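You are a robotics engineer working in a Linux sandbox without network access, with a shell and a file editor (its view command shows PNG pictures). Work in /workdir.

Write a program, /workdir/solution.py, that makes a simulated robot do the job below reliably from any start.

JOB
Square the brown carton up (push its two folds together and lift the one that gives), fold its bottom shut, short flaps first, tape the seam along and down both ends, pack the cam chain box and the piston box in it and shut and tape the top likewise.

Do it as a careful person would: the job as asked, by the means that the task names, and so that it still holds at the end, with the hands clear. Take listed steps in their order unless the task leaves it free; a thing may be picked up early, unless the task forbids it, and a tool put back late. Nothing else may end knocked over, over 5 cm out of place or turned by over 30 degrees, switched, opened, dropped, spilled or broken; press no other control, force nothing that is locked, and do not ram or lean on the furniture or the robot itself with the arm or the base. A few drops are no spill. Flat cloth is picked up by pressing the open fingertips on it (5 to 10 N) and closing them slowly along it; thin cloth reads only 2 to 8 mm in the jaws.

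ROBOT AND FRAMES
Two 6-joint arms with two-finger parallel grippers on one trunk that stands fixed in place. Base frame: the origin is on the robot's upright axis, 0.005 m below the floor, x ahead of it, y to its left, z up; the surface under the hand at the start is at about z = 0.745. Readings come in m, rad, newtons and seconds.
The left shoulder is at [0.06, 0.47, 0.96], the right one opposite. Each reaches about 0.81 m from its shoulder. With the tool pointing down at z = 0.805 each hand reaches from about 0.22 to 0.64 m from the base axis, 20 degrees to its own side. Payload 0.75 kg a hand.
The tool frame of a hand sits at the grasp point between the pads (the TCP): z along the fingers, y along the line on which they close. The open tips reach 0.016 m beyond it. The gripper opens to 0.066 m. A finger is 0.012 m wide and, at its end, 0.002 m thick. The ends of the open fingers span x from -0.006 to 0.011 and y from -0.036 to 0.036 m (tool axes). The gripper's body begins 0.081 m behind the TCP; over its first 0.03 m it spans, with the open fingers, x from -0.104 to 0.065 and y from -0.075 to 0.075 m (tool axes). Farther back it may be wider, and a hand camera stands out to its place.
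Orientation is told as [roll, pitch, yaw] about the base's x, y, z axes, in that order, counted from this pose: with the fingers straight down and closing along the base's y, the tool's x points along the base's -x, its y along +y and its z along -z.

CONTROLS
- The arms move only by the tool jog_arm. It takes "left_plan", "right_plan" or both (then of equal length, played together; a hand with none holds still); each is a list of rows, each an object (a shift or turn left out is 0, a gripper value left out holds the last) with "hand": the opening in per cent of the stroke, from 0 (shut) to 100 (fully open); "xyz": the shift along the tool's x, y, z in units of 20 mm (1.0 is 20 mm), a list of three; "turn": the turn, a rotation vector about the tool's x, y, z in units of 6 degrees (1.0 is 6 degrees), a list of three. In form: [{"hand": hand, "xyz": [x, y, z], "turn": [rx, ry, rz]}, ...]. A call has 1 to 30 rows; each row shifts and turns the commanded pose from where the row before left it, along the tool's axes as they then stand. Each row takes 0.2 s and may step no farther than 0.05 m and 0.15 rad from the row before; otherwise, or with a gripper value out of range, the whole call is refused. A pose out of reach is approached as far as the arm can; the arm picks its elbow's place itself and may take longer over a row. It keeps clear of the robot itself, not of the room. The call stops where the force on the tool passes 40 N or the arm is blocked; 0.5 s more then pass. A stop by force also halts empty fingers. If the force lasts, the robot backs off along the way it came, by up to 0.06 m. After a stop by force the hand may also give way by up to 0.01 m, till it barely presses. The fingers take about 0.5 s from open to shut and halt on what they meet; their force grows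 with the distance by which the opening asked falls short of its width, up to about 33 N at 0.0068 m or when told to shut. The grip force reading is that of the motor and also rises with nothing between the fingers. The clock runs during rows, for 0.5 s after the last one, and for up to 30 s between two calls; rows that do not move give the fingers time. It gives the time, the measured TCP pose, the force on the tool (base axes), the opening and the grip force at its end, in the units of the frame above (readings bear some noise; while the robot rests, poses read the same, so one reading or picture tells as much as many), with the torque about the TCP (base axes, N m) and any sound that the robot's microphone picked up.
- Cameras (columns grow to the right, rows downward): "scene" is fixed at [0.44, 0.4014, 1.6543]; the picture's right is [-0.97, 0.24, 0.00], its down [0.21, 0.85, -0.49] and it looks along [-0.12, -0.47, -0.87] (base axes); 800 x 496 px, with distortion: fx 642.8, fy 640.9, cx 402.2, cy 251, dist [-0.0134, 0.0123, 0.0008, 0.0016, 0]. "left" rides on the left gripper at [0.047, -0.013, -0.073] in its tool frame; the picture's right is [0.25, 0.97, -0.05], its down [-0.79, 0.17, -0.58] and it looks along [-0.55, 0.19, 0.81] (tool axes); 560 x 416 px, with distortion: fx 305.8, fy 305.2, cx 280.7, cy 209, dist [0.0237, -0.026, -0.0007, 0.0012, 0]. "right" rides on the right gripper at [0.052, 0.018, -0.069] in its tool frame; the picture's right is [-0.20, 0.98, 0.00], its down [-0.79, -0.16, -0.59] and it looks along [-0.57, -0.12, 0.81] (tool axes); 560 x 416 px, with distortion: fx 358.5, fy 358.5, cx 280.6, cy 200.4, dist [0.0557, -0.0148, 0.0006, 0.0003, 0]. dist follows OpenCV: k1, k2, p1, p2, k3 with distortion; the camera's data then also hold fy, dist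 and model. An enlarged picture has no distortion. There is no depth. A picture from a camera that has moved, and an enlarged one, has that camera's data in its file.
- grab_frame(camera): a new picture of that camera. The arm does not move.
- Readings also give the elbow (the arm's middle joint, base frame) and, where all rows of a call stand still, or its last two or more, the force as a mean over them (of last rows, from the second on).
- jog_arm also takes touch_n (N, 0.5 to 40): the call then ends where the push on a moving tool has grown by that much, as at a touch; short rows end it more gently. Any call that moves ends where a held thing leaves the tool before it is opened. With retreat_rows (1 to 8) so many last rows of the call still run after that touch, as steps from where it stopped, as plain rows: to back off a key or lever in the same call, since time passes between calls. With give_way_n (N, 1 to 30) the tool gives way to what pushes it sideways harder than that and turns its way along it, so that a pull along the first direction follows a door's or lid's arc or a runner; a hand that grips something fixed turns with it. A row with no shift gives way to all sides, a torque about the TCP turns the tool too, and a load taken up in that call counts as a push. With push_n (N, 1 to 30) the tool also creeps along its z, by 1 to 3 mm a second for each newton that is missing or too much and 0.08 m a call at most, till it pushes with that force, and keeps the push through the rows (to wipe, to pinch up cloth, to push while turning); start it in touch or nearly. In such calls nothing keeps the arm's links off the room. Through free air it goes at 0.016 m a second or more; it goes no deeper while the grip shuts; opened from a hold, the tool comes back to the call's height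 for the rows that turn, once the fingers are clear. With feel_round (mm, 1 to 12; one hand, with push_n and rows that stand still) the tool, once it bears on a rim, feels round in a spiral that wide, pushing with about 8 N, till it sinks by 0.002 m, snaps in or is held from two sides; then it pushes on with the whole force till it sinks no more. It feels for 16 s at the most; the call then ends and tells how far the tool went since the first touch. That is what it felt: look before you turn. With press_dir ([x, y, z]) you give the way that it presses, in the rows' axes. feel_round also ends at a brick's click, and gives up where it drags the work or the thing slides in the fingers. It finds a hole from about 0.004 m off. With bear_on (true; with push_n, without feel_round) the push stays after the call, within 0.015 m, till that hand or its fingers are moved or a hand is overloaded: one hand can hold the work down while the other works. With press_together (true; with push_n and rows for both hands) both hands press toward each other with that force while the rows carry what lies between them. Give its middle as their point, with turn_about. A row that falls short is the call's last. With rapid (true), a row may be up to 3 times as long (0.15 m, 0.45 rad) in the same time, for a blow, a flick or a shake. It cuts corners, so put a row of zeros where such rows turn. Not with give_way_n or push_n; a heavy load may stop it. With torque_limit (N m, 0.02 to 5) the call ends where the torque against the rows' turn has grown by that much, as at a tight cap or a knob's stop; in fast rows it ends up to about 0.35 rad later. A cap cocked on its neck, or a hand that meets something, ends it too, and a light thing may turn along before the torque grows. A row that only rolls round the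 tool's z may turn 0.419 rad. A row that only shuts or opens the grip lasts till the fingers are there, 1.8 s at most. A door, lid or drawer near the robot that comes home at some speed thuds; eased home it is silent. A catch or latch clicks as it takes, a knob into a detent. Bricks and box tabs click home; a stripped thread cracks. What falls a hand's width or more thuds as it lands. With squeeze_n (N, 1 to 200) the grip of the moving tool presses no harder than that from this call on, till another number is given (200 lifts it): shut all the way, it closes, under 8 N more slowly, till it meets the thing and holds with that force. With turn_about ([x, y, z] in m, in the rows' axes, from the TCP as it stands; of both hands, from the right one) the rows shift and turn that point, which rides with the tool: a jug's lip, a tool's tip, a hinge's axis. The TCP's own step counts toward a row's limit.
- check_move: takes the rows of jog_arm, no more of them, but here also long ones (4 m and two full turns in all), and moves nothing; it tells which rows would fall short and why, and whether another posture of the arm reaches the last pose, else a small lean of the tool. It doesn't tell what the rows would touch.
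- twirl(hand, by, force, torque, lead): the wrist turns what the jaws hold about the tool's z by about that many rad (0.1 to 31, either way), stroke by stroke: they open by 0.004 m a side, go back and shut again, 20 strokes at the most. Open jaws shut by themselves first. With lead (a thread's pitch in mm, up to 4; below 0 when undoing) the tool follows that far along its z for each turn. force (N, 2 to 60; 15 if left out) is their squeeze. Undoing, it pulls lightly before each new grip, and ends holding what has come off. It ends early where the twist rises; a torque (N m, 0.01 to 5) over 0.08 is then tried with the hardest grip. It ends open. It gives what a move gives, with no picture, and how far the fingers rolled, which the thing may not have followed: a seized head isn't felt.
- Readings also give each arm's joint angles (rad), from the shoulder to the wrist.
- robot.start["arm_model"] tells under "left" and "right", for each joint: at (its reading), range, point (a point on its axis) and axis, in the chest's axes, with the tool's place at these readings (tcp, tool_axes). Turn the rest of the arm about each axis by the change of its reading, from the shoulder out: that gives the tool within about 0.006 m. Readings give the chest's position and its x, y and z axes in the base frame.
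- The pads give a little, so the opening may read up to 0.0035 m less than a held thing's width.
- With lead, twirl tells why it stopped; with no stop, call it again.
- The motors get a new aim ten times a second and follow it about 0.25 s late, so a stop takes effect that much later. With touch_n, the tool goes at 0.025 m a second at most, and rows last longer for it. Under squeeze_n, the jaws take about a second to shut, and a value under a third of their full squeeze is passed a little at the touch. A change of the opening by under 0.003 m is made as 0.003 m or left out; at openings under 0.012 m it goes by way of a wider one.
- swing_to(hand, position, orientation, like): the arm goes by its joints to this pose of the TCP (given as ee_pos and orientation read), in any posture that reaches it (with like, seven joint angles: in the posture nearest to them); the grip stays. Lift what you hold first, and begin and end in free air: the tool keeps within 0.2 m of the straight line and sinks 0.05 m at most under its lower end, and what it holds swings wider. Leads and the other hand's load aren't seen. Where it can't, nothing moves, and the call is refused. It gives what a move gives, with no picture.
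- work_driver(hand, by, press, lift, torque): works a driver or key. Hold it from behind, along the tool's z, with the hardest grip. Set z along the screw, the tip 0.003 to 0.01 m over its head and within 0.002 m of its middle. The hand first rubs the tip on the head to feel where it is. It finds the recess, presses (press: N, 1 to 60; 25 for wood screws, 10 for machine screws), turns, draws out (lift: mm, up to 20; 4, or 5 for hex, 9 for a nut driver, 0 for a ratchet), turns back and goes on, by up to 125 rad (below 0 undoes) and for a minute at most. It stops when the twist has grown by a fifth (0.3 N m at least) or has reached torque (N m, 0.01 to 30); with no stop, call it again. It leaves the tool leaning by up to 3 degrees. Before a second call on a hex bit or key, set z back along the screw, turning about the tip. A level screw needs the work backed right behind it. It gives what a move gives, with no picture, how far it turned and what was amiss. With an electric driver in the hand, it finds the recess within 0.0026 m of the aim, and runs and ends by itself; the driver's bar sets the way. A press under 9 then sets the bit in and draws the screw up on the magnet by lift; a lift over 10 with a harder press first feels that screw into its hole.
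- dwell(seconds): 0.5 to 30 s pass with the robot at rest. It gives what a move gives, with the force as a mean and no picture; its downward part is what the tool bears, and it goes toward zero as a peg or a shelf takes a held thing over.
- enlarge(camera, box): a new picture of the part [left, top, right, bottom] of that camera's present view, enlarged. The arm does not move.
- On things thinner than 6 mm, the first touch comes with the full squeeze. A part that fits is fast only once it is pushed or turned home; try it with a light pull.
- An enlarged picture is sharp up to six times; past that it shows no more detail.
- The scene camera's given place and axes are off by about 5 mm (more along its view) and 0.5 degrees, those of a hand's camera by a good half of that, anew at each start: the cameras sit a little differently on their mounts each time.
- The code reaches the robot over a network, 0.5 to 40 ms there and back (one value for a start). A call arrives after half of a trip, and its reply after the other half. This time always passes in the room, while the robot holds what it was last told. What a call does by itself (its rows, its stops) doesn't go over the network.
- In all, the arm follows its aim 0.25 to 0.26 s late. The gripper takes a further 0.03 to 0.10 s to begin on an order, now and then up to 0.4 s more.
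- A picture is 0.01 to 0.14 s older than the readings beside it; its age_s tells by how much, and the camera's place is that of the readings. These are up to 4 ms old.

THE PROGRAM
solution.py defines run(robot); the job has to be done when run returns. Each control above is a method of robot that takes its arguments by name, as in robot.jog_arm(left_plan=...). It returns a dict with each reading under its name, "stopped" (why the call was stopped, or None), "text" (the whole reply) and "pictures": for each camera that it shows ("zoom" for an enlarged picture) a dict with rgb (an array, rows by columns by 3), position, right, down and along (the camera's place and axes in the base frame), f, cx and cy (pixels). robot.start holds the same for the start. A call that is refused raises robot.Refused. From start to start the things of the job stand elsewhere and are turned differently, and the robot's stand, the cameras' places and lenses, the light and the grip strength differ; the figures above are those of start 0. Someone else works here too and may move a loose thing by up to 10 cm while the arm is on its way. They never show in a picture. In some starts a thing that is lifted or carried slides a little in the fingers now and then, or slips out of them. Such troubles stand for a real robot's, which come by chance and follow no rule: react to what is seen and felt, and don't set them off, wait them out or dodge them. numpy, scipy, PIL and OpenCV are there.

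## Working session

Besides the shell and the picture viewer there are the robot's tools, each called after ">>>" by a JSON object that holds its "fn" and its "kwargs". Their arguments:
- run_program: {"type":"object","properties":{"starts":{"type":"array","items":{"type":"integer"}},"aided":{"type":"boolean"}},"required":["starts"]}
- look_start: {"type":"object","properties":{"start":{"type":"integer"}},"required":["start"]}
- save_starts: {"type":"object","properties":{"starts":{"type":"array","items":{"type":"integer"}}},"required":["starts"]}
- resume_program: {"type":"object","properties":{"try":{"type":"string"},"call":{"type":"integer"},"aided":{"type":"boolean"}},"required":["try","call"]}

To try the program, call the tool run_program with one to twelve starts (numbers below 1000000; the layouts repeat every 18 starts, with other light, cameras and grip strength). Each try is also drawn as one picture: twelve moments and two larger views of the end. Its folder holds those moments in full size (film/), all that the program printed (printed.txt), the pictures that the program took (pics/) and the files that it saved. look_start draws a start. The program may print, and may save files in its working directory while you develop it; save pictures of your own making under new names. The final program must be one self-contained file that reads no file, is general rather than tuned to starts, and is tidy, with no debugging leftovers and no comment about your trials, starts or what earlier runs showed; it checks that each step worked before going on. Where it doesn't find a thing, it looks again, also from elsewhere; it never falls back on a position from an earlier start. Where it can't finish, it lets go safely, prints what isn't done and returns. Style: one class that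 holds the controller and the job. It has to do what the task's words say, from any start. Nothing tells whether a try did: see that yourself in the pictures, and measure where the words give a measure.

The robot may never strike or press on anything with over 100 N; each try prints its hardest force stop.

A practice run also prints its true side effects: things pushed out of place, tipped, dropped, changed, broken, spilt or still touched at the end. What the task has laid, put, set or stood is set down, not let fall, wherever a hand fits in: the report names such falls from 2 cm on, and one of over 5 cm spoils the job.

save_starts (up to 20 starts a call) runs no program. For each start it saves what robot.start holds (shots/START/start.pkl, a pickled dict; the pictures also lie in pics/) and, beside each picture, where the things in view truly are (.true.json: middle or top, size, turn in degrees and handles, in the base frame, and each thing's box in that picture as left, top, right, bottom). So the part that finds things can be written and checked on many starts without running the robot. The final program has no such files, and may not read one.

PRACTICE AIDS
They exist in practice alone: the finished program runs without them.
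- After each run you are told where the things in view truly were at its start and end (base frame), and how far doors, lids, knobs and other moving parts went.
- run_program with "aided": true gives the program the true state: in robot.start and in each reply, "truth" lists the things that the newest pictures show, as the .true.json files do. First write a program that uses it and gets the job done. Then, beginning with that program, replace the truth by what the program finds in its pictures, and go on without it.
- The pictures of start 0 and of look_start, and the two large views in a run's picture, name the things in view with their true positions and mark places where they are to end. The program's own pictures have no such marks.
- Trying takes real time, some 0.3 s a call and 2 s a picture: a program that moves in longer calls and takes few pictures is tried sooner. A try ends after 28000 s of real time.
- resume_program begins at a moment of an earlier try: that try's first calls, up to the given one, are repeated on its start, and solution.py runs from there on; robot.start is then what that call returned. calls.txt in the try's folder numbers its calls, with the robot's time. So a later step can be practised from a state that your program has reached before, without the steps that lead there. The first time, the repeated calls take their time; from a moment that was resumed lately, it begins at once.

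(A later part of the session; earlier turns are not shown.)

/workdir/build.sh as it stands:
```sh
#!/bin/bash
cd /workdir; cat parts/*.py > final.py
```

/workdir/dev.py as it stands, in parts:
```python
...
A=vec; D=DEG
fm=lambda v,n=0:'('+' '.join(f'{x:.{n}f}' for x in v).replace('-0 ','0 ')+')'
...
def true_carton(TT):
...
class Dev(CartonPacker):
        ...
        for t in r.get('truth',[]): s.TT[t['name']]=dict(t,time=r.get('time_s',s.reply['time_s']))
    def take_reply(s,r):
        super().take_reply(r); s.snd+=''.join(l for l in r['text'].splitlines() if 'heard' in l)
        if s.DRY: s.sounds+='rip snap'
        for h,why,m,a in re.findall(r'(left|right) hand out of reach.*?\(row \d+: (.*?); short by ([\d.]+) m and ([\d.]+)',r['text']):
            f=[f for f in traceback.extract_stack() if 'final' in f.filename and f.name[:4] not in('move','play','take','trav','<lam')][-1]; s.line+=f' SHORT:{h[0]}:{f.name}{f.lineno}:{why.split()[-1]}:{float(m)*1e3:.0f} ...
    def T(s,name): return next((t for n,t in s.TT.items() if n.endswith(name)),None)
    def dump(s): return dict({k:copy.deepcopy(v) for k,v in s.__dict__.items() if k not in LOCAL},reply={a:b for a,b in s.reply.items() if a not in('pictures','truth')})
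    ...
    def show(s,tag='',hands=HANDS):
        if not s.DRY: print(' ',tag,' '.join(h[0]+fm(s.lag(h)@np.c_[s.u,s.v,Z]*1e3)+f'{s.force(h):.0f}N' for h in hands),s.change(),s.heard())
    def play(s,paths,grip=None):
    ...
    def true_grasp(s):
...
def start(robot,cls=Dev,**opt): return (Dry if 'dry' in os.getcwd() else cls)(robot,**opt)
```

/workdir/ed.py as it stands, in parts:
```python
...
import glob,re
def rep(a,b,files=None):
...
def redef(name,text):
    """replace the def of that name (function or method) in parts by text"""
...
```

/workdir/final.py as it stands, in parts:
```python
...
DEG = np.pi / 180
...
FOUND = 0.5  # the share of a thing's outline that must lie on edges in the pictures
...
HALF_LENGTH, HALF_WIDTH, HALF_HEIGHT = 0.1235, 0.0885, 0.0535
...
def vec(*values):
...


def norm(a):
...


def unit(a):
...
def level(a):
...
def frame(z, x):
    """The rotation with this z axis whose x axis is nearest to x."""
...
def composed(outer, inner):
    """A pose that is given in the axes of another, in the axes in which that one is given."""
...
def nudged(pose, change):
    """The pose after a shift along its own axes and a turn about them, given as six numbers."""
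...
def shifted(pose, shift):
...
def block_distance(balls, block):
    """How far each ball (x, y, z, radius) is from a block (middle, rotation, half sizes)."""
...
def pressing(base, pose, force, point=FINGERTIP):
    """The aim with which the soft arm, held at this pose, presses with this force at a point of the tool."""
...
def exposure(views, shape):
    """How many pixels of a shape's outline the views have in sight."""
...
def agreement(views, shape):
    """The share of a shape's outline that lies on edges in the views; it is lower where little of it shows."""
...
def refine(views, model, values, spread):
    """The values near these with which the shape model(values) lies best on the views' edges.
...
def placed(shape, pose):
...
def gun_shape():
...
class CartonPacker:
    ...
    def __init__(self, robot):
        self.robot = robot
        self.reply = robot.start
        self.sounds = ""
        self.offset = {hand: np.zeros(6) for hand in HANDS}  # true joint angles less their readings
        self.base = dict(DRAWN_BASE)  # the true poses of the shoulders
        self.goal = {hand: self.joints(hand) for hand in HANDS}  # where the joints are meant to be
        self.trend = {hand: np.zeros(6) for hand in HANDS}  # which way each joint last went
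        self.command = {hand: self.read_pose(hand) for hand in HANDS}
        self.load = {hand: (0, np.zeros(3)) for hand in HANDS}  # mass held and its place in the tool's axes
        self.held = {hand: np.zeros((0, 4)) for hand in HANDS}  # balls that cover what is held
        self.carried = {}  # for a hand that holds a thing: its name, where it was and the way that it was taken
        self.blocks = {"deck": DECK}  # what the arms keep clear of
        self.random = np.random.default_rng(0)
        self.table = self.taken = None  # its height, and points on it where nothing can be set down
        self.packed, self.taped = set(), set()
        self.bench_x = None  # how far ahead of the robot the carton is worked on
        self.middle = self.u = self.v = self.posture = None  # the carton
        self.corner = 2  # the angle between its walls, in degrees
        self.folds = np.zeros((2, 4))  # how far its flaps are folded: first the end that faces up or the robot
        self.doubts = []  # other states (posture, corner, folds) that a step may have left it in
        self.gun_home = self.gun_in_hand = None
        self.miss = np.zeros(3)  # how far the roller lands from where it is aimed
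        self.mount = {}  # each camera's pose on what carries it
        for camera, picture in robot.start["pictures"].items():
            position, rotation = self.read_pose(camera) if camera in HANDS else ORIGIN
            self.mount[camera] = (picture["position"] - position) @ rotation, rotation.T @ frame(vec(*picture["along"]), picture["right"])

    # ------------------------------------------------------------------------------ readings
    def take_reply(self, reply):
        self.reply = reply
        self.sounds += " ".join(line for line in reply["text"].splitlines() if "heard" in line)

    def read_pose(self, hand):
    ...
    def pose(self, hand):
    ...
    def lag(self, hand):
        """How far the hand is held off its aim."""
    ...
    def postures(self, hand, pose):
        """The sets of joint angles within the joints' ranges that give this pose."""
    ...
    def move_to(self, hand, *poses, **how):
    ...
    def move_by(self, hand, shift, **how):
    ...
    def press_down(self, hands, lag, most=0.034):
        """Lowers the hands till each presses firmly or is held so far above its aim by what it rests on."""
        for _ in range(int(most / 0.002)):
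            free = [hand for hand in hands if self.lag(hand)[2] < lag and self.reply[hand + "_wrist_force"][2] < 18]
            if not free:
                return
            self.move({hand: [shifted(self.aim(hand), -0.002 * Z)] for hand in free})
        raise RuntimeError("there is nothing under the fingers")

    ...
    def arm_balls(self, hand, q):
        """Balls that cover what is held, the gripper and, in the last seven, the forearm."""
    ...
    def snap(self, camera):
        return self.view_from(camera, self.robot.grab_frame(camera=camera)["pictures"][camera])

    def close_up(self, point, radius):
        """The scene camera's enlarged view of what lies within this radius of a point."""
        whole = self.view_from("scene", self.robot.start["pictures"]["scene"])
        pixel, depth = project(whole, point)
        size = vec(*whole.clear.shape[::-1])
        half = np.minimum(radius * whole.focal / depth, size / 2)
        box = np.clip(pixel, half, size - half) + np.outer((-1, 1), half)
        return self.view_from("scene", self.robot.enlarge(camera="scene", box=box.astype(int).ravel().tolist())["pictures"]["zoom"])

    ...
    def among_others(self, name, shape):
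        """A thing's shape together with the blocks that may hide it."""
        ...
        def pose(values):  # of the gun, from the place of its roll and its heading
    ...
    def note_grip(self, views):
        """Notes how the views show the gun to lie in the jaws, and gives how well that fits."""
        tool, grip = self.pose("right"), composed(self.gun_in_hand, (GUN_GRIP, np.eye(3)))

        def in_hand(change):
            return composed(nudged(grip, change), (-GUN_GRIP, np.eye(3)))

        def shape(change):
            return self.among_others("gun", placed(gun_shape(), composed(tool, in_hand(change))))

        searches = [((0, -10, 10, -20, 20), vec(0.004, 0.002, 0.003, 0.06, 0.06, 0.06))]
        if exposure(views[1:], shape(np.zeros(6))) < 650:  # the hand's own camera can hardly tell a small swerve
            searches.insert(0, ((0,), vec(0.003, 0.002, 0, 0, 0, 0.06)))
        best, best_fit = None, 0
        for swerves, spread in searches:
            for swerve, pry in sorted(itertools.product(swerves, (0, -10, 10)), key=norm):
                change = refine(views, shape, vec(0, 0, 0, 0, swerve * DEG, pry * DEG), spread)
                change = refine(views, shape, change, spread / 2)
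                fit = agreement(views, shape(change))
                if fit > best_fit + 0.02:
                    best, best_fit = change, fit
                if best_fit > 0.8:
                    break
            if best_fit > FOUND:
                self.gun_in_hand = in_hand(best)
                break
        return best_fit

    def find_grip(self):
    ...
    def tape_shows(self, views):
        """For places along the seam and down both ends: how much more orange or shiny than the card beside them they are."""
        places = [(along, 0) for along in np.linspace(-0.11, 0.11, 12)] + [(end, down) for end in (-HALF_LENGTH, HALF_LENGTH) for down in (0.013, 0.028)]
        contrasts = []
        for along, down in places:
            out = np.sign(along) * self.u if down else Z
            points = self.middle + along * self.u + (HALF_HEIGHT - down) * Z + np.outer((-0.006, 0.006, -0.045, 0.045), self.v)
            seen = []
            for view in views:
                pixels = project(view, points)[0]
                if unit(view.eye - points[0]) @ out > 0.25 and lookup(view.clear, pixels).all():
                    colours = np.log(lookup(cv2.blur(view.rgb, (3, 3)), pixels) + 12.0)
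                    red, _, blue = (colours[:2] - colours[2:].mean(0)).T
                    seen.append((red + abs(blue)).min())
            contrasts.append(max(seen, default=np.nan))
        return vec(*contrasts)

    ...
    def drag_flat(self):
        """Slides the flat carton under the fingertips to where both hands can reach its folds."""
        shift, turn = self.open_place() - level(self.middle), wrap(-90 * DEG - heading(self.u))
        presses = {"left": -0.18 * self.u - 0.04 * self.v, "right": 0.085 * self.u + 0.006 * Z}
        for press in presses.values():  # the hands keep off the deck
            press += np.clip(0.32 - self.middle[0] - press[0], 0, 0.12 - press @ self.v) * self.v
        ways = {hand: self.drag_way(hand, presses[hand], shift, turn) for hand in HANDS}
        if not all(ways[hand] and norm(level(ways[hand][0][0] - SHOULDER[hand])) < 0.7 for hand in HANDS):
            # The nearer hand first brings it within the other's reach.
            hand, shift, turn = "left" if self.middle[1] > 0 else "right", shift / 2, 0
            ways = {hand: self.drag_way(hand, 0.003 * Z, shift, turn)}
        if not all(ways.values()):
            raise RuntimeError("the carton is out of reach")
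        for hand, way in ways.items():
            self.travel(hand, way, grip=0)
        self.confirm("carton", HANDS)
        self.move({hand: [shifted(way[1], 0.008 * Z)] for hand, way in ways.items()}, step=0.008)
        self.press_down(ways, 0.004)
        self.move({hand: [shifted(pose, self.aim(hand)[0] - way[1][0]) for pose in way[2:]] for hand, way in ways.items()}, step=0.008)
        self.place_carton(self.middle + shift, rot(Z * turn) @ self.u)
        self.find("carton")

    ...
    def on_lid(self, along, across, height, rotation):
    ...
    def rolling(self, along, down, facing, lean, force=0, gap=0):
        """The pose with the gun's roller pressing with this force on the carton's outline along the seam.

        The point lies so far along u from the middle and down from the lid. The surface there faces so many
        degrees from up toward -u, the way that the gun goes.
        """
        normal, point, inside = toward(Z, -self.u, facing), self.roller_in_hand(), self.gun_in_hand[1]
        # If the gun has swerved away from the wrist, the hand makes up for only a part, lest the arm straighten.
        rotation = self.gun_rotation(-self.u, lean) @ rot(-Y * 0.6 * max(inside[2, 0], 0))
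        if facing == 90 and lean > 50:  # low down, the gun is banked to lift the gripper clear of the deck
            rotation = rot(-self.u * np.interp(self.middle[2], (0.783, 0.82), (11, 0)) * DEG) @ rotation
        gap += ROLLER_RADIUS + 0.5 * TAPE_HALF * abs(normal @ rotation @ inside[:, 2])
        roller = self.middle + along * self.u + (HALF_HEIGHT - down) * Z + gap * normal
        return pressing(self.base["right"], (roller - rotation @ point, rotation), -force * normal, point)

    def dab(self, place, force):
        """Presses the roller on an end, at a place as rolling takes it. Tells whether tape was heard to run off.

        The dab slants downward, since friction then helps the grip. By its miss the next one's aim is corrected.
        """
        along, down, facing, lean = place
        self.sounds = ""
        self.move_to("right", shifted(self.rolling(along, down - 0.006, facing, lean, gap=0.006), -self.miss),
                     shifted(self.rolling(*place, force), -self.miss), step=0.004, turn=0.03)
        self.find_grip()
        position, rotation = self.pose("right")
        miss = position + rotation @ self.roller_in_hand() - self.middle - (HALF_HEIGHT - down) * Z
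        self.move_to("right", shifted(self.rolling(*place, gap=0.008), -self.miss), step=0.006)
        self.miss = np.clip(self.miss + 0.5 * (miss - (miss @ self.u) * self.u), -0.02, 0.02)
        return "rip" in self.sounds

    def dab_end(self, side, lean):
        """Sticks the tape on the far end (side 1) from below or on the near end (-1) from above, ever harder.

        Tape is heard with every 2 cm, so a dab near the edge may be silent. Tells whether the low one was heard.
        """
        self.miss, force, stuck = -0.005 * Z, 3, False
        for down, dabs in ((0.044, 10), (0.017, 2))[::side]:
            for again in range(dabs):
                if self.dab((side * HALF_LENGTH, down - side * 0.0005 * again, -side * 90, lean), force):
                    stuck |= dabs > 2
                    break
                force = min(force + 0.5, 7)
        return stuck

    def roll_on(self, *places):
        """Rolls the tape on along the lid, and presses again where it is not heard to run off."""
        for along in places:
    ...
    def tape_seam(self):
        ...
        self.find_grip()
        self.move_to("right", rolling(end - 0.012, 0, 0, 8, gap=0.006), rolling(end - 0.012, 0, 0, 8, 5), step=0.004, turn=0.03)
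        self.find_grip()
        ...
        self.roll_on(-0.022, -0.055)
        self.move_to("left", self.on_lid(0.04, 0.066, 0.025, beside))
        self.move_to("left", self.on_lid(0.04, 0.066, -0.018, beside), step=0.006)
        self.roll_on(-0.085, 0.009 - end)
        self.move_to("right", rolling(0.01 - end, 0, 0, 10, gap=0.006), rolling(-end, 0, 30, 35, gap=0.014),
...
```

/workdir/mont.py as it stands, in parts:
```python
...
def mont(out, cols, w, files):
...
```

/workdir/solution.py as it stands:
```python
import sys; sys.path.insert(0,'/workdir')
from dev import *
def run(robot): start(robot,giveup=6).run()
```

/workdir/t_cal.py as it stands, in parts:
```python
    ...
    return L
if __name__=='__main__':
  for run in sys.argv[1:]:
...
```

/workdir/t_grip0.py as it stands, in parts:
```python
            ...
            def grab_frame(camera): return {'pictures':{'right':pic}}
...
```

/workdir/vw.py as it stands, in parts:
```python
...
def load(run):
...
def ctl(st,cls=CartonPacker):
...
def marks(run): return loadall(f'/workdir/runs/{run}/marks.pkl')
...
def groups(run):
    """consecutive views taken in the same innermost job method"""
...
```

View /workdir/view/a.png

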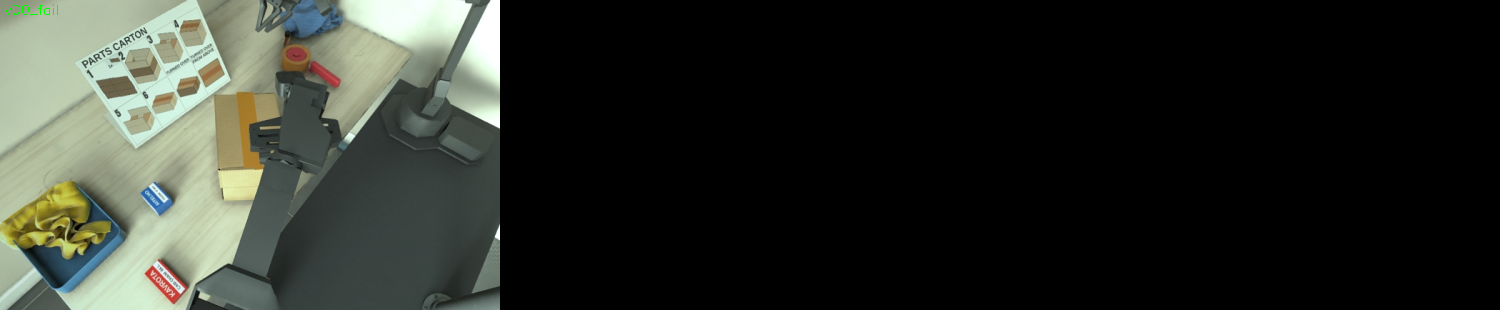

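```bash
cd /workdir && cat > t_seq.py <<'E'
"""cache near-end find_grip sequences; print how far the carton truly moved during each taping"""
from vw import *
S=[]
for d in sorted(glob.glob('runs/077*')+glob.glob('runs/08[01]*')):
    run=d.split('/')[1]; G=[g for k,g in groups(run) if 'find_grip' in k]; seqs=[]
    for g in G:
        c=ctl(g[-1].st,Dev); a=(c.pose('right')[0]-c.middle)@c.u; t=c.reply['time_s']
        if not seqs or t-seqs[-1][-1][2]>60: seqs.append([])
        seqs[-1].append((g,a,t,c))
    o=''
    for q in seqs:
        n=next((i for i,x in enumerate(q) if x[1]<-.1),None)
        if n is None: continue
        def near(c): m,u,_,_=true_carton(c.TT); return m-HALF_LENGTH*unit(level(u))
        c=q[0][3]; o+=c.posture[0]+''.join(fm((near(q[i][3])-near(c))@np.c_[c.u,c.v]*1e3) for i in (n,-1))+' '
        S.append((run+c.posture[0],[x[0] for x in q[n-1:n+5]]))
    print(run,o,flush=True)
pickle.dump(S,open('/tmp/seq.pkl','wb'))
E
python3 t_seq.py; ls -la /tmp/seq.pkl
```

```text
077_start0 b(-1 -1)(2 -6) t(0 0)(0 0) 
077_start1 b(0 0)(2 -4) t(0 0)(0 0) 
077_start2 
077_start4 b(0 0)(1 -4) t(0 0)(0 0) 
077_start6 b(-1 -1)(0 -3) t(0 0)(0 0) 
077_start7 b(0 -1)(2 -5) t(0 0)(0 -1) 
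080_start10 b(0 0)(2 -6) t(0 0)(8 -3) 
080_start11 b(0 0)(4 -10) t(0 0)(0 0) 
080_start13 b(0 0)(0 0) b(0 0)(5 -12) t(0 0)(1 -1) 
080_start15 b(0 0)(11 -20) b(0 1)(9 -15) b(0 1)(2 -4) t(0 0)(0 0) 
080_start16 b(0 0)(0 -2) 
080_start17 b(0 -1)(2 -11) t(0 0)(0 0) 
080_start2 b(0 0)(2 -6) t(0 0)(0 0) 
080_start8 
080_start9 b(0 -1)(2 -6) t(0 1)(0 0) 
081_start10 b(0 -1)(2 -7) b(0 0)(2 -4) b(0 0)(3 -6) b(0 -0)(1 -3) 
081_start12 b(0 -1)(3 -10) b(0 1)(2 -5) t(0 0)(0 0) 
081_start13 b(0 0)(2 -4) b(0 0)(12 -23) b(0 -1)(9 -18) b(0 -1)(0 -1) 
081_start15 b(0 0)(3 -7) b(0 0)(5 -12) b(0 0)(0 -1) t(0 0)(0 0) 
081_start16 b(0 -1)(1 -5) t(0 0)(0 0) 
081_start2 b(0 -1)(3 -10) b(0 0)(5 -14) b(0 0)(3 -8) t(0 0)(0 0) 
081_start5 b(0 -1)(1 -4) b(0 0)(11 -13) t(0 0)(0 0) 
-rw-r--r-- 1 agent agent 1360874844 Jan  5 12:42 /tmp/seq.pkl
```

```bash
cd /workdir; python3 - <<'E'
from vw import *
S=pickle.load(open('/tmp/seq.pkl','rb')); os.makedirs('/tmp/seq',exist_ok=True); seen={}
for name,q in S:
    seen[name]=seen.get(name,0)+1
    if seen[name]>2 or seen[name]>1 and name[9:11] not in('13','15'): continue
    pickle.dump(q,open(f'/tmp/seq/{name}{seen[name]}.pkl','wb'))
os.remove('/tmp/seq.pkl'); print(len(os.listdir('/tmp/seq')))
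mont('view/b.png',4,380,[f'/tmp/i{i}.png' for i in range(4)])
E
```

```text
41
```

View /workdir/view/b.png

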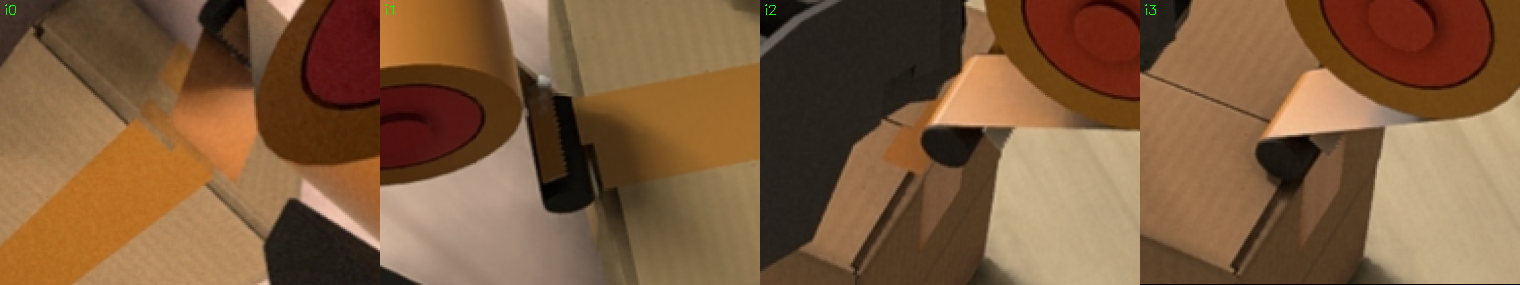

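```bash
cd /workdir && cat > t_grip.py <<'E'
"""sequential replay of find_grip at the near end: t_grip.py PART variants..."""
from vw import *
cv2.setNumThreads(1)
VAR={'A':((.001,.001,.001,.03,.03,.06),(0,-10,10)),'B':((.002,.001,.002,.03,.012,.04),(0,)),'C':((.0005,.0005,.0005,.02,.02,.05),(0,)),'D':((.004,.002,.003,.06,.06,.06),(0,)),'K':(None,())}
def fitv(c,views,mode):
    tool, grip = c.pose("right"), composed(c.gun_in_hand, (GUN_GRIP, np.eye(3)))
    in_hand=lambda ch: composed(nudged(grip, ch), (-GUN_GRIP, np.eye(3)))
    shape=lambda ch: c.among_others("gun", placed(gun_shape(), composed(tool, in_hand(ch))))
    spread,pries=VAR[mode]; best,bf=np.zeros(6),0
    for pry in pries:
        ch=refine(views,shape,vec(0,0,0,0,0,pry*DEG),spread); f=agreement(views,shape(ch))
        if f>bf+.02: best,bf=ch,f
        if bf>.72: break
    c.gun_in_hand=in_hand(best); return bf
if __name__=='__main__':
  for f in sorted(glob.glob('/tmp/seq/*'))[int(sys.argv[1])::2]:
    G=pickle.load(open(f,'rb')); O={}
    for mode in ['rec']+sys.argv[2:]:
        H=G[1][0].st['gun_in_hand']; R=[]
        for g,nx in zip(G[1:],G[2:]):
            c=ctl(g[-1].st,Dev); T=c.true_grasp(); g[0].near,g[0].clear=.15,cv2.erode(g[0].filled//255,np.ones((7,7)),borderValue=0)
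            if mode=='rec': H,fit=nx[0].st['gun_in_hand'],1
            else: c.gun_in_hand=H; fit=fitv(c,g,mode); H=c.gun_in_hand
            R.append([*(H[0]+H[1]@ROLLER-T[0]-T[1]@ROLLER)*1e3,fit*100])
        O[mode]=np.array(R)
    pickle.dump(O,open(f.replace('/seq/','/res_'),'wb'))
E
cat > t_gres.py <<'E'
import pickle,glob,numpy as np
R={f[9:-4]:pickle.load(open(f,'rb')) for f in sorted(glob.glob('/tmp/res_*'))}
for m in next(iter(R.values())):
    a=np.vstack([r[m] for r in R.values()]); w=sorted(R,key=lambda k:-abs(R[k][m][:,1:3]).max())[:5]
    print(m,'rms',np.sqrt((a[:,:3]**2).mean(0)).round(1),'mean',a[:,:3].mean(0).round(1),'fit',np.percentile(a[:,3],(0,10,50)).round(),*[f"{k.replace('_start','s')}:{R[k][m][abs(R[k][m][:,1:3]).max(1).argmax(),1:].round()}" for k in w])
E
time (OMP_NUM_THREADS=1 python3 t_grip.py 0 A B C D K & sleep 1; OMP_NUM_THREADS=1 python3 t_grip.py 1 A B C D K; wait); python3 t_gres.py
```

```text
rec rms [1.6 5.1 4.8] mean [ 0.1 -1.4 -1.7] fit [100. 100. 100.] 081s5b1:[-40.   7. 100.] 080s15b2:[  4. -18. 100.] 081s13b2:[-11.  -7. 100.] 080s16b1:[ -0. -11. 100.] 080s17b1:[ -2. -10. 100.]
A rms [1.5 2.4 4.3] mean [ 0.1 -0.7 -2.4] fit [61. 73. 82.] 081s16t1:[  2. -11.  86.] 080s13t1:[ -8. -10.  74.] 077s0b1:[-3.  9. 73.] 081s16b1:[ 0. -9. 77.] 080s13b1:[-1. -8. 80.]
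B rms [1.5 2.5 4. ] mean [-0.  -0.7 -1.1] fit [61. 72. 81.] 080s13t1:[ -4. -13.  72.] 081s16t1:[  2. -11.  86.] 077s0b1:[-3.  9. 74.] 080s16b1:[-2.  8. 72.] 080s13b2:[-8. -8. 78.]
C rms [1.5 2.4 4.2] mean [ 0.1 -0.7 -2.4] fit [47. 72. 82.] 080s13b1:[ -4. -11.  77.] 081s16t1:[  2. -10.  86.] 080s13t1:[ -7. -10.  73.] 081s16b1:[ 0. -9. 77.] 081s13b1:[-1. -8. 77.]
D rms [1.9 3.4 6.1] mean [-0.  -1.1 -1.8] fit [49. 73. 83.] 080s16b1:[-13.  40.  49.] 081s16t1:[  2. -12.  88.] 081s16b1:[  1. -11.  83.] 081s13b2:[-11.  -7.  77.] 081s13b1:[ -6. -10.  78.]
K rms [2.2 8.6 3.6] mean [ 1.  -6.2  0.5] fit [0. 0. 0.] 080s11t1:[-31.  -2.   0.] 080s13b1:[31.  9.  0.] 080s13t1:[-30. -15.   0.] 080s11b1:[-21.   1.   0.] 081s13b2:[-20.   3.   0.]
real	0m40.669s
user	1m17.927s
sys	0m0.718s
```

```bash
cd /workdir && python3 - <<'E'
from ed import *
rep('''        searches = [((0, -10, 10, -20, 20), vec(0.004, 0.002, 0.003, 0.06, 0.06, 0.06))]
        if exposure(views[1:], shape(np.zeros(6))) < 650:  # the hand's own camera can hardly tell a small swerve
            searches.insert(0, ((0,), vec(0.003, 0.002, 0, 0, 0, 0.06)))
        best, best_fit = None, 0
        for swerves, spread in searches:
            for swerve, pry in sorted(itertools.product(swerves, (0, -10, 10)), key=norm):
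                change = refine(views, shape, vec(0, 0, 0, 0, swerve * DEG, pry * DEG), spread)
                change = refine(views, shape, change, spread / 2)
                fit = agreement(views, shape(change))
                if fit > best_fit + 0.02:
                    best, best_fit = change, fit
                if best_fit > 0.8:
                    break
            if best_fit > FOUND:
                self.gun_in_hand = in_hand(best)
                break
        return best_fit
''','''        best, best_fit, enough = None, 0, 0.8
        if exposure(views[1:], shape(np.zeros(6))) < 650:  # the hand's own camera can hardly tell a small swerve
            best = refine(views, shape, np.zeros(6), (0.002, 0.001, 0.002, 0.03, 0.012, 0.04))
            best_fit, enough = agreement(views, shape(best)), 0.65
        spread = vec(0.004, 0.002, 0.003, 0.06, 0.06, 0.06)
        for swerve, pry in sorted(itertools.product((0, -10, 10, -20, 20), (0, -10, 10)), key=norm):
            if best_fit > enough:
                break
            change = refine(views, shape, vec(0, 0, 0, 0, swerve * DEG, pry * DEG), spread)
            change = refine(views, shape, change, spread / 2)
            fit = agreement(views, shape(change))
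            if fit > best_fit + 0.02:
                best, best_fit = change, fit
        if best_fit > FOUND:
            self.gun_in_hand = in_hand(best)
        return best_fit
''')
rep('''at a place as rolling takes it. Tells whether tape was heard to run off.''','''at a place as rolling takes it, and gives how far down it landed.''')
rep('''        self.miss = np.clip(self.miss + 0.5 * (miss - (miss @ self.u) * self.u), -0.02, 0.02)
        return "rip" in self.sounds''','''        self.miss = np.clip(self.miss + 0.5 * (miss - (miss @ self.u) * self.u), -0.015, 0.015)
        return down - miss[2]''')
redef('dab_end','''
    def dab_end(self, side, lean):
        """Sticks the tape on the far end (side 1) from below or on the near end (-1) from above. Tells whether any stuck.

        Each place is dabbed ever harder till the tape is heard, except by the edge, where it may lie already.
        """
        self.miss, least, most, stuck = -0.005 * Z, 3.5, 7.5, []
        for down in (0.051, 0.031, 0.012)[::side]:
            for force in np.arange(least, most, 0.5)[:None if down > 0.02 else 1]:
                if any(abs(depth - down) < 0.0075 for depth in stuck):
                    break
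                depth = self.dab((side * HALF_LENGTH, min(down, 0.049), -side * 90, lean), force)
                if "rip" in self.sounds:
                    least, most, stuck = force, force + 2, stuck + [depth]
        return bool(stuck)
''')
rep('''        self.move_to("left", self.on_lid(0.04, 0.066, 0.025, beside))
        self.move_to("left", self.on_lid(0.04, 0.066, -0.018, beside), step=0.006)
''','''        hold = self.on_lid(0.04, 0.058, 0, beside)
        self.move_to("left", shifted(hold, 0.025 * Z))
        self.move_to("left", hold, pressing(self.base["left"], hold, -11 * Z), step=0.006)
''')
rep('''step=0.008)
        self.move_by("left", 0.05 * Z)

    def shut_and_tape''','''step=0.008)
        self.move_to("left", hold, shifted(hold, 0.035 * Z), step=0.012)

    def shut_and_tape''')
rep('for down in (0.013, 0.028)]','for down in (0.012, 0.031)]')
rep('''        for _ in range(int(most / 0.002)):
            free = [hand for hand in hands if self.lag(hand)[2] < lag and self.reply[hand + "_wrist_force"][2] < 18]''',
'''        firm = {hand: min(self.reply[hand + "_wrist_force"][2] + 7, 18) for hand in hands}
        for _ in range(int(most / 0.002)):
            free = [hand for hand in hands if self.lag(hand)[2] < lag and self.reply[hand + "_wrist_force"][2] < firm[hand]]''')
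rep('''        self.reply = reply
        self.sounds += " ".join(line for line in reply["text"].splitlines() if "heard" in line)
''','''        self.reply = self.listen(reply)
''')
rep('''    def take_reply(self, reply):''','''    def listen(self, reply):
        self.sounds += " ".join(line for line in reply["text"].splitlines() if "heard" in line)
        return reply

    def take_reply(self, reply):''')
rep('self.robot.grab_frame(camera=camera)["pictures"]','self.listen(self.robot.grab_frame(camera=camera))["pictures"]')
rep('self.robot.enlarge(camera="scene", box=box.astype(int).ravel().tolist())["pictures"]','self.listen(self.robot.enlarge(camera="scene", box=box.astype(int).ravel().tolist()))["pictures"]')
rep('''        super().take_reply(r); s.snd+=''.join(l for l in r['text'].splitlines() if 'heard' in l)
''','''        super().take_reply(r)
''')
rep('''    def take_reply(s,r):''','''    def listen(s,r): s.snd+=''.join(l for l in r['text'].splitlines() if 'heard' in l); return super().listen(r)
    def take_reply(s,r):''')
rep("""+f'{s.force(h):.0f}N' for h""","""+fm(s.reply[h+'_wrist_force'])+'N' for h""")
E
./build.sh; for r in 080_start13 080_start10 080_start15; do python3 dry.py $r 2>&1 | grep -E "LOW|ok|Error|Exception" | cut -c1-170; done; python3 last.py 081_start2 | sed -n 5,11p | cut -c1-200; python3 last.py 081_start13 | grep -m1 take_gun;python3 last.py 081_start2 | grep setting
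```

```text
080_start13 ok fold_long_flaps  l.Ft:4;tape_seam  r.arm:5 l.Fm:6 l.arm:4;packC  l.Fm:-7;packP  l.Fm:3;short2  r.Ft:1;tape_seam  r.arm:4 l.arm:3
080_start10 ok tape_seam  r.arm:-1 l.arm:-2;up2  r.deck:-2 r.gun:1 l.deck:-2;packC  l.Fm:4;tape_seam  r.deck:2 r.arm:-2 l.arm:-3
080_start15 ok fold_long_flaps  l.Ft:3;tape_seam  r.arm:2 l.arm:0;packC  l.Fm:-4;packP  l.Fm:5;short2  r.Ft:6;tape_seam  r.deck:5 r.arm:1 l.arm:0
FAIL ['drag_flat:1361 play:639']  car77    l(1 0 0)15N r(0 0 -0)3N  
  > a move was stopped (stopped in row 3 (right hand): the force on the tool passed its limit at 40 N).
placing #193   car85(0 1 0 0) car76 car89(-1 1 0 0)  
open_folds #225 w94  car90  
square #241 w36  car28 car38 car96 car96 car27 car31(-1 1 1 0)(36 1 3 2 0)  
open_folds #262 w95  car88  
square #278 w80 t[1 0 0 0]  car93 car30 car36 car94 car93 car64(-1 0 0 0)(81 0 1 1 -0)  
take_gun #317   gun91(6 4 1 1) gun91  
setting #109   pis92 pis92(-2 0 0 0) pis92  
setting #134   cam87 cam87(-1 -1 0 0) cam90  
```

```bash
cd /workdir && python3 - <<'E'
from ed import *
rep('(0.783, 0.82), (11, 0))','(0.783, 0.825), (12, 0))')
from vw import *
for run in ('080_start10','080_start13'):
    st=[m for m in marks(run) if m['load']['right'][0]][0]; c=ctl(st); u,v,e=c.u,c.v,HALF_LENGTH; c.reply['left_opening']=0
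    for tip,d in (((.04,.066),(.55,.55)),((.04,.058),(.55,.55)),((.05,.056),(.55,.55)),((.045,.055),(.5,.62))):
        hold=c.on_lid(*tip,0,frame(d[0]*u-d[1]*v-.63*Z,-Z)); q=c.postures('left',hold)[0]; B=c.arm_balls('left',q); o=[]
        for a in [(-.055,0,0,8),(-.085,0,0,8),(-e,.03,90,42),(-e,.038,90,33),(-e,.038,90,24),(-e,0,70,30,0,.06)]:
            P=c.rolling(*a); g=placed(gun_shape(),composed(P,c.gun_in_hand)); R=c.arm_balls('right',c.postures('right',P)[0])[5:]
            o.append(min(min(block_distance(B,b).min() for b in g[1]),(norm(B[:,None,:3]-R[:,:3])-B[:,None,3]-R[:,3]).min()))
        print(run,tip,d,round(norm(hold[0]-.2*hold[1][:,2]-SHOULDER['left']),3),fm(A(*o)*1e3))
E
```

```text
080_start10 (0.04, 0.066) (0.55, 0.55) 0.544 (35 34 56 46 40 83)
080_start10 (0.04, 0.058) (0.55, 0.55) 0.543 (27 26 50 40 32 78)
080_start10 (0.05, 0.056) (0.55, 0.55) 0.553 (24 24 54 44 34 86)
080_start10 (0.045, 0.055) (0.5, 0.62) 0.56 (31 33 60 50 42 89)
080_start13 (0.04, 0.066) (0.55, 0.55) 0.557 (39 37 58 50 44 85)
080_start13 (0.04, 0.058) (0.55, 0.55) 0.557 (32 29 51 43 36 81)
080_start13 (0.05, 0.056) (0.55, 0.55) 0.566 (27 27 56 47 38 88)
080_start13 (0.045, 0.055) (0.5, 0.62) 0.574 (37 37 62 54 46 91)
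```

```bash
cd /workdir && ./build.sh && cat > solution.py <<'E'
import sys; sys.path.insert(0,'/workdir')
from dev import *
def run(robot):
    n=int(os.getcwd().split('start')[-1])
    start(robot,giveup=1,**(dict(stop='placing',verbose=('drag_flat',)) if n==2 else dict(stop='tape1'))).run()
E
python3 last.py 081_start10 | grep -m1 take_gun; python3 last.py 081_start5 | grep -m1 take_gun
```

```text
take_gun #314   gun89(2 0 1 0) gun90  
take_gun #311   gun89(0 1 1 0) gun91  
```

>>> {"fn": "resume_program", "kwargs": {"try": "081_start13", "call": 317, "aided": true}}

```text
start 13: the program ran to its end; ended at 793 s after 112 calls; force stops 0; side effects: none; picture: runs/082_start13/film.png
truly, at the start (base frame, m): brown carton middle [0.37, -0.1, 0.746], turned -62.0 degrees; cam chain box middle [0.327, 0.134, 0.757], turned -176.0 degrees; brown carton inside top [0.331, -0.121, 0.832], turned -62.0 degrees; piston box middle [0.442, 0.165, 0.769], turned 172.0 degrees; brown carton left bottom flap middle [0.274, -0.112, 0.753], turned to 0.0 degrees (shut 90.0, open 0.0); brown carton front bottom flap middle [0.287, -0.145, 0.746], turned to 0.0 degrees (shut 90.0, open 0.0); brown carton left wall middle [0.354, -0.069, 0.753], turned to 2.0 degrees (shut 90.0, open 0.0); brown carton back bottom flap middle [0.367, -0.295, 0.755], turned to 0.0 degrees (shut 90.0, open 0.0); brown carton back wall middle [0.45, -0.251, 0.755], turned to 178.0 degrees (shut 90.0, open 0.0); brown carton left top flap middle [0.433, -0.027, 0.753], turned to 0.0 degrees (shut 90.0, open 0.0); brown carton front top flap middle [0.453, -0.056, 0.746], turned to 0.0 degrees (shut 90.0, open 0.0); brown carton right bottom flap middle [0.387,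 -0.324, 0.749], turned to -0.0 degrees (shut 90.0, open 0.0); brown carton right wall middle [0.466, -0.282, 0.749], turned to 2.0 degrees (shut 90.0, open 0.0); brown carton back top flap middle [0.533, -0.207, 0.755], turned to 0.0 degrees (shut 90.0, open 0.0); brown carton right top flap middle [0.546, -0.239, 0.749], turned to -0.0 degrees (shut 90.0, open 0.0)
truly, at the end (base frame, m): brown carton middle [0.328, -0.132, 0.88], turned -48.0 degrees; cam chain box middle [0.343, 0.398, 0.757], turned 166.0 degrees; brown carton inside top [0.392, -0.073, 0.925], turned -48.0 degrees; piston box middle [0.583, 0.234, 0.769], turned 105.0 degrees; brown carton left bottom flap middle [0.34, -0.019, 0.927], turned to 90.3 degrees (shut 90.0, open 0.0); brown carton right bottom flap middle [0.449, -0.133, 0.927], turned to 90.1 degrees (shut 90.0, open 0.0); brown carton left wall middle [0.312, 0.014, 0.88], turned to 87.7 degrees (shut 90.0, open 0.0); brown carton right wall middle [0.477, -0.166, 0.88], turned to 87.7 degrees (shut 90.0, open 0.0); brown carton front bottom flap middle [0.36, -0.103, 0.931], turned to 90.2 degrees (shut 90.0, open 0.0); brown carton back bottom flap middle [0.429, -0.049, 0.931], turned to 90.3 degrees (shut 90.0, open 0.0); brown carton left top flap middle [0.312, 0.014, 0.79], turned to 0.0 degrees (shut 90.0, open 0.0); brown carton back wall middle [0.461, -0.019, 0.88], turned to 92.3 degrees (shut 90.0, open 0.0); brown carton right top flap middle [0.476, -0.166, 0.79], turned to -0.0 degrees (shut 90.0, open 0.0); brown carton front top flap middle [0.329, -0.131, 0.787], turned to 1.7 degrees (shut 90.0, open 0.0); red tape gun middle [0.536, -0.48, 0.773], turned 20.0 degrees
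truly, parts that move: brown carton left bottom flap turns from 90 (shut) to 0 (open) degrees: 0 at the start, 0 to 148.1 on the way, 90.3 at the end; brown carton front bottom flap turns from 90 (shut) to 0 (open) degrees: 0 at the start, 0 to 90.3 on the way, 90.2 at the end; brown carton left wall turns from 90 (shut) to 0 (open) degrees: 2 at the start, 2 to 131.2 on the way, 87.7 at the end; brown carton back bottom flap turns from 90 (shut) to 0 (open) degrees: 0 at the start, 0 to 90.3 on the way, 90.3 at the end; brown carton back wall turns from 90 (shut) to 0 (open) degrees: 178 at the start, 48.8 to 178 on the way, 92.3 at the end; brown carton left top flap turns from 90 (shut) to 0 (open) degrees: 0 at the start, 0 to 0 on the way, 0 at the end; brown carton front top flap turns from 90 (shut) to 0 (open) degrees: 0 at the start, 0 to 3.7 on the way, 1.7 at the end; brown carton right bottom flap turns from 90 (shut) to 0 (open) degrees: -0 at the start, -0 to 147.6 on the way, 90.1 at the end
```

>>> {"fn": "resume_program", "kwargs": {"try": "081_start2", "call": 134, "aided": true}}

```text
start 2: the program ran to its end; ended at 291 s after 24 calls; force stops 0; side effects: none; picture: runs/083_start2/film.png
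truly, at the start (base frame, m): cam chain box middle [0.333, 0.177, 0.754], turned -95.0 degrees; brown carton inside top [0.251, -0.161, 0.829], turned -87.0 degrees; piston box middle [0.464, 0.18, 0.765], turned -123.0 degrees; brown carton front top flap middle [0.389, -0.153, 0.742], turned to 0.0 degrees (shut 90.0, open 0.0); brown carton left top flap middle [0.383, -0.119, 0.749], turned to 0.0 degrees (shut 90.0, open 0.0); brown carton back top flap middle [0.398, -0.323, 0.752], turned to 0.0 degrees (shut 90.0, open 0.0); brown carton left wall middle [0.293, -0.123, 0.749], turned to 2.0 degrees (shut 90.0, open 0.0); brown carton back wall middle [0.304, -0.328, 0.752], turned to 178.0 degrees (shut 90.0, open 0.0); brown carton right top flap middle [0.396, -0.358, 0.745], turned to -0.0 degrees (shut 90.0, open 0.0); brown carton right wall middle [0.306, -0.363, 0.745], turned to 2.0 degrees (shut 90.0, open 0.0); brown carton front bottom flap middle [0.202, -0.163, 0.742], turned to 0.0 degrees (shut 90.0, open 0.0); brown carton left bottom flap middle [0.204, -0.128, 0.749], turned to 0.0 degrees (shut 90.0, open 0.0); brown carton back bottom flap middle [0.211, -0.333, 0.752], turned to 0.0 degrees (shut 90.0, open 0.0); brown carton right bottom flap middle [0.216, -0.368, 0.745], turned to -0.0 degrees (shut 90.0, open 0.0); carton leaflet middle [0.682, -0.118, 0.873], turned -84.0 degrees; red tape gun middle [0.464, -0.524, 0.769], turned 9.0 degrees
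truly, at the end (base frame, m): brown carton middle [0.367, -0.012, 0.742], turned -86.0 degrees; cam chain box middle [0.34, 0.334, 0.754], turned -1.0 degrees; brown carton inside top [0.322, -0.015, 0.829], turned -86.0 degrees; piston box middle [0.494, 0.215, 0.765], turned -81.0 degrees; brown carton right bottom flap middle [0.291, -0.222, 0.745], turned to -0.0 degrees (shut 90.0, open 0.0); brown carton back bottom flap middle [0.285, -0.188, 0.752], turned to 0.0 degrees (shut 90.0, open 0.0); brown carton left wall middle [0.365, 0.023, 0.749], turned to 2.0 degrees (shut 90.0, open 0.0); brown carton right wall middle [0.381, -0.216, 0.745], turned to 2.0 degrees (shut 90.0, open 0.0); brown carton back wall middle [0.379, -0.181, 0.752], turned to 178.0 degrees (shut 90.0, open 0.0); brown carton left bottom flap middle [0.275, 0.017, 0.749], turned to 0.0 degrees (shut 90.0, open 0.0); brown carton left top flap middle [0.454, 0.03, 0.749], turned to 0.0 degrees (shut 90.0, open 0.0); brown carton front bottom flap middle [0.273, -0.018, 0.742], turned to 0.0 degrees (shut 90.0, open 0.0); brown carton right top flap middle [0.471, -0.21, 0.745], turned to -0.0 degrees (shut 90.0, open 0.0); brown carton back top flap middle [0.472, -0.175, 0.752], turned to 0.0 degrees (shut 90.0, open 0.0); brown carton front top flap middle [0.461, -0.005, 0.742], turned to 0.0 degrees (shut 90.0, open 0.0); red tape gun middle [0.464, -0.524, 0.769], turned 9.0 degrees
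truly, parts that move: brown carton front top flap turns from 90 (shut) to 0 (open) degrees: 0 at the start, 0 to 0 on the way, 0 at the end; brown carton left top flap turns from 90 (shut) to 0 (open) degrees: 0 at the start, 0 to 0 on the way, 0 at the end; brown carton back top flap turns from 90 (shut) to 0 (open) degrees: 0 at the start, 0 to 0 on the way, 0 at the end; brown carton left wall turns from 90 (shut) to 0 (open) degrees: 2 at the start, 2 to 2 on the way, 2 at the end; brown carton back wall turns from 90 (shut) to 0 (open) degrees: 178 at the start, 178 to 178 on the way, 178 at the end; brown carton right top flap turns from 90 (shut) to 0 (open) degrees: -0 at the start, -0 to -0 on the way, -0 at the end; brown carton right wall turns from 90 (shut) to 0 (open) degrees: 2 at the start, 2 to 2 on the way, 2 at the end; brown carton front bottom flap turns from 90 (shut) to 0 (open) degrees: 0 at the start, 0 to 0 on the way, 0 at the end
```

```bash
cd /workdir && python3 last.py 082 | cut -c1-800; python3 last.py 083 | cut -c1-200
```

```text
== 082_start13
from 081_start13
tape_seam #414 t[0 0 2 0]  gun91(6 4 1 1) gun91 84(169 5 30)d-1s7 89(136 -3 -46)d0s7 89(136 -3 -42)d1s7r 90(135 -1 -22)d1s7r 89(135 2 -1)d1s7r 82(129 0 28)d0s6 87(110 0 12)d0s6r 77(-152 1 14)rrrrrrrrrrrE(2 -5 -8) 81(-137 5 -14) 80(-136 7 -30) 81(-136 6 -34) 80(-136 3 -36) 82(-137 4 -37)d-7s2 86(-137 2 -33)d-9s2 83(-136 2 -34)d-12s2r 82(-137 0 -48)d-14s1r 77(-151 5 -30)d-15s2 snap 
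put_gun_back #421    
tape1 #429   car84 car31 car50 car55 car84(-2 0 2 1)(87 90 90 90 90) tape(68 69 69 69 72 70 71 83 86 94 95 78 56 52 40 29)  
== 083_start2
from 081_start2
  1362 l(0 -2 -1)(-2 3 5)N r(-1 -1 0)(3 2 7)N  
  703 l(1 -2 0)(3 -7 4)N r(-1 -2 -0)(2 1 7)N  
  703 l(1 -2 1)(3 -6 6)N r(-1 -1 -1)(3 2 8)N  
  703 l(0 -3 1)(2 -5 5)N r(-2 -1 0)(2 3 9)N  
  703 l(0 -3 2)(-5 10 9)N r(-2 -1 2)(-1 0 18)N  
  703 l(0 -2 4)(-11 25 10)N  
  1364 l(1 1 -0)(-2 2 -9)N r(-1 2 1)(-1 -1 -10)N  
placing #158   cam87 cam87(-1 -1 0 0) cam90 car76 car89(-1 1 0 0)  
```

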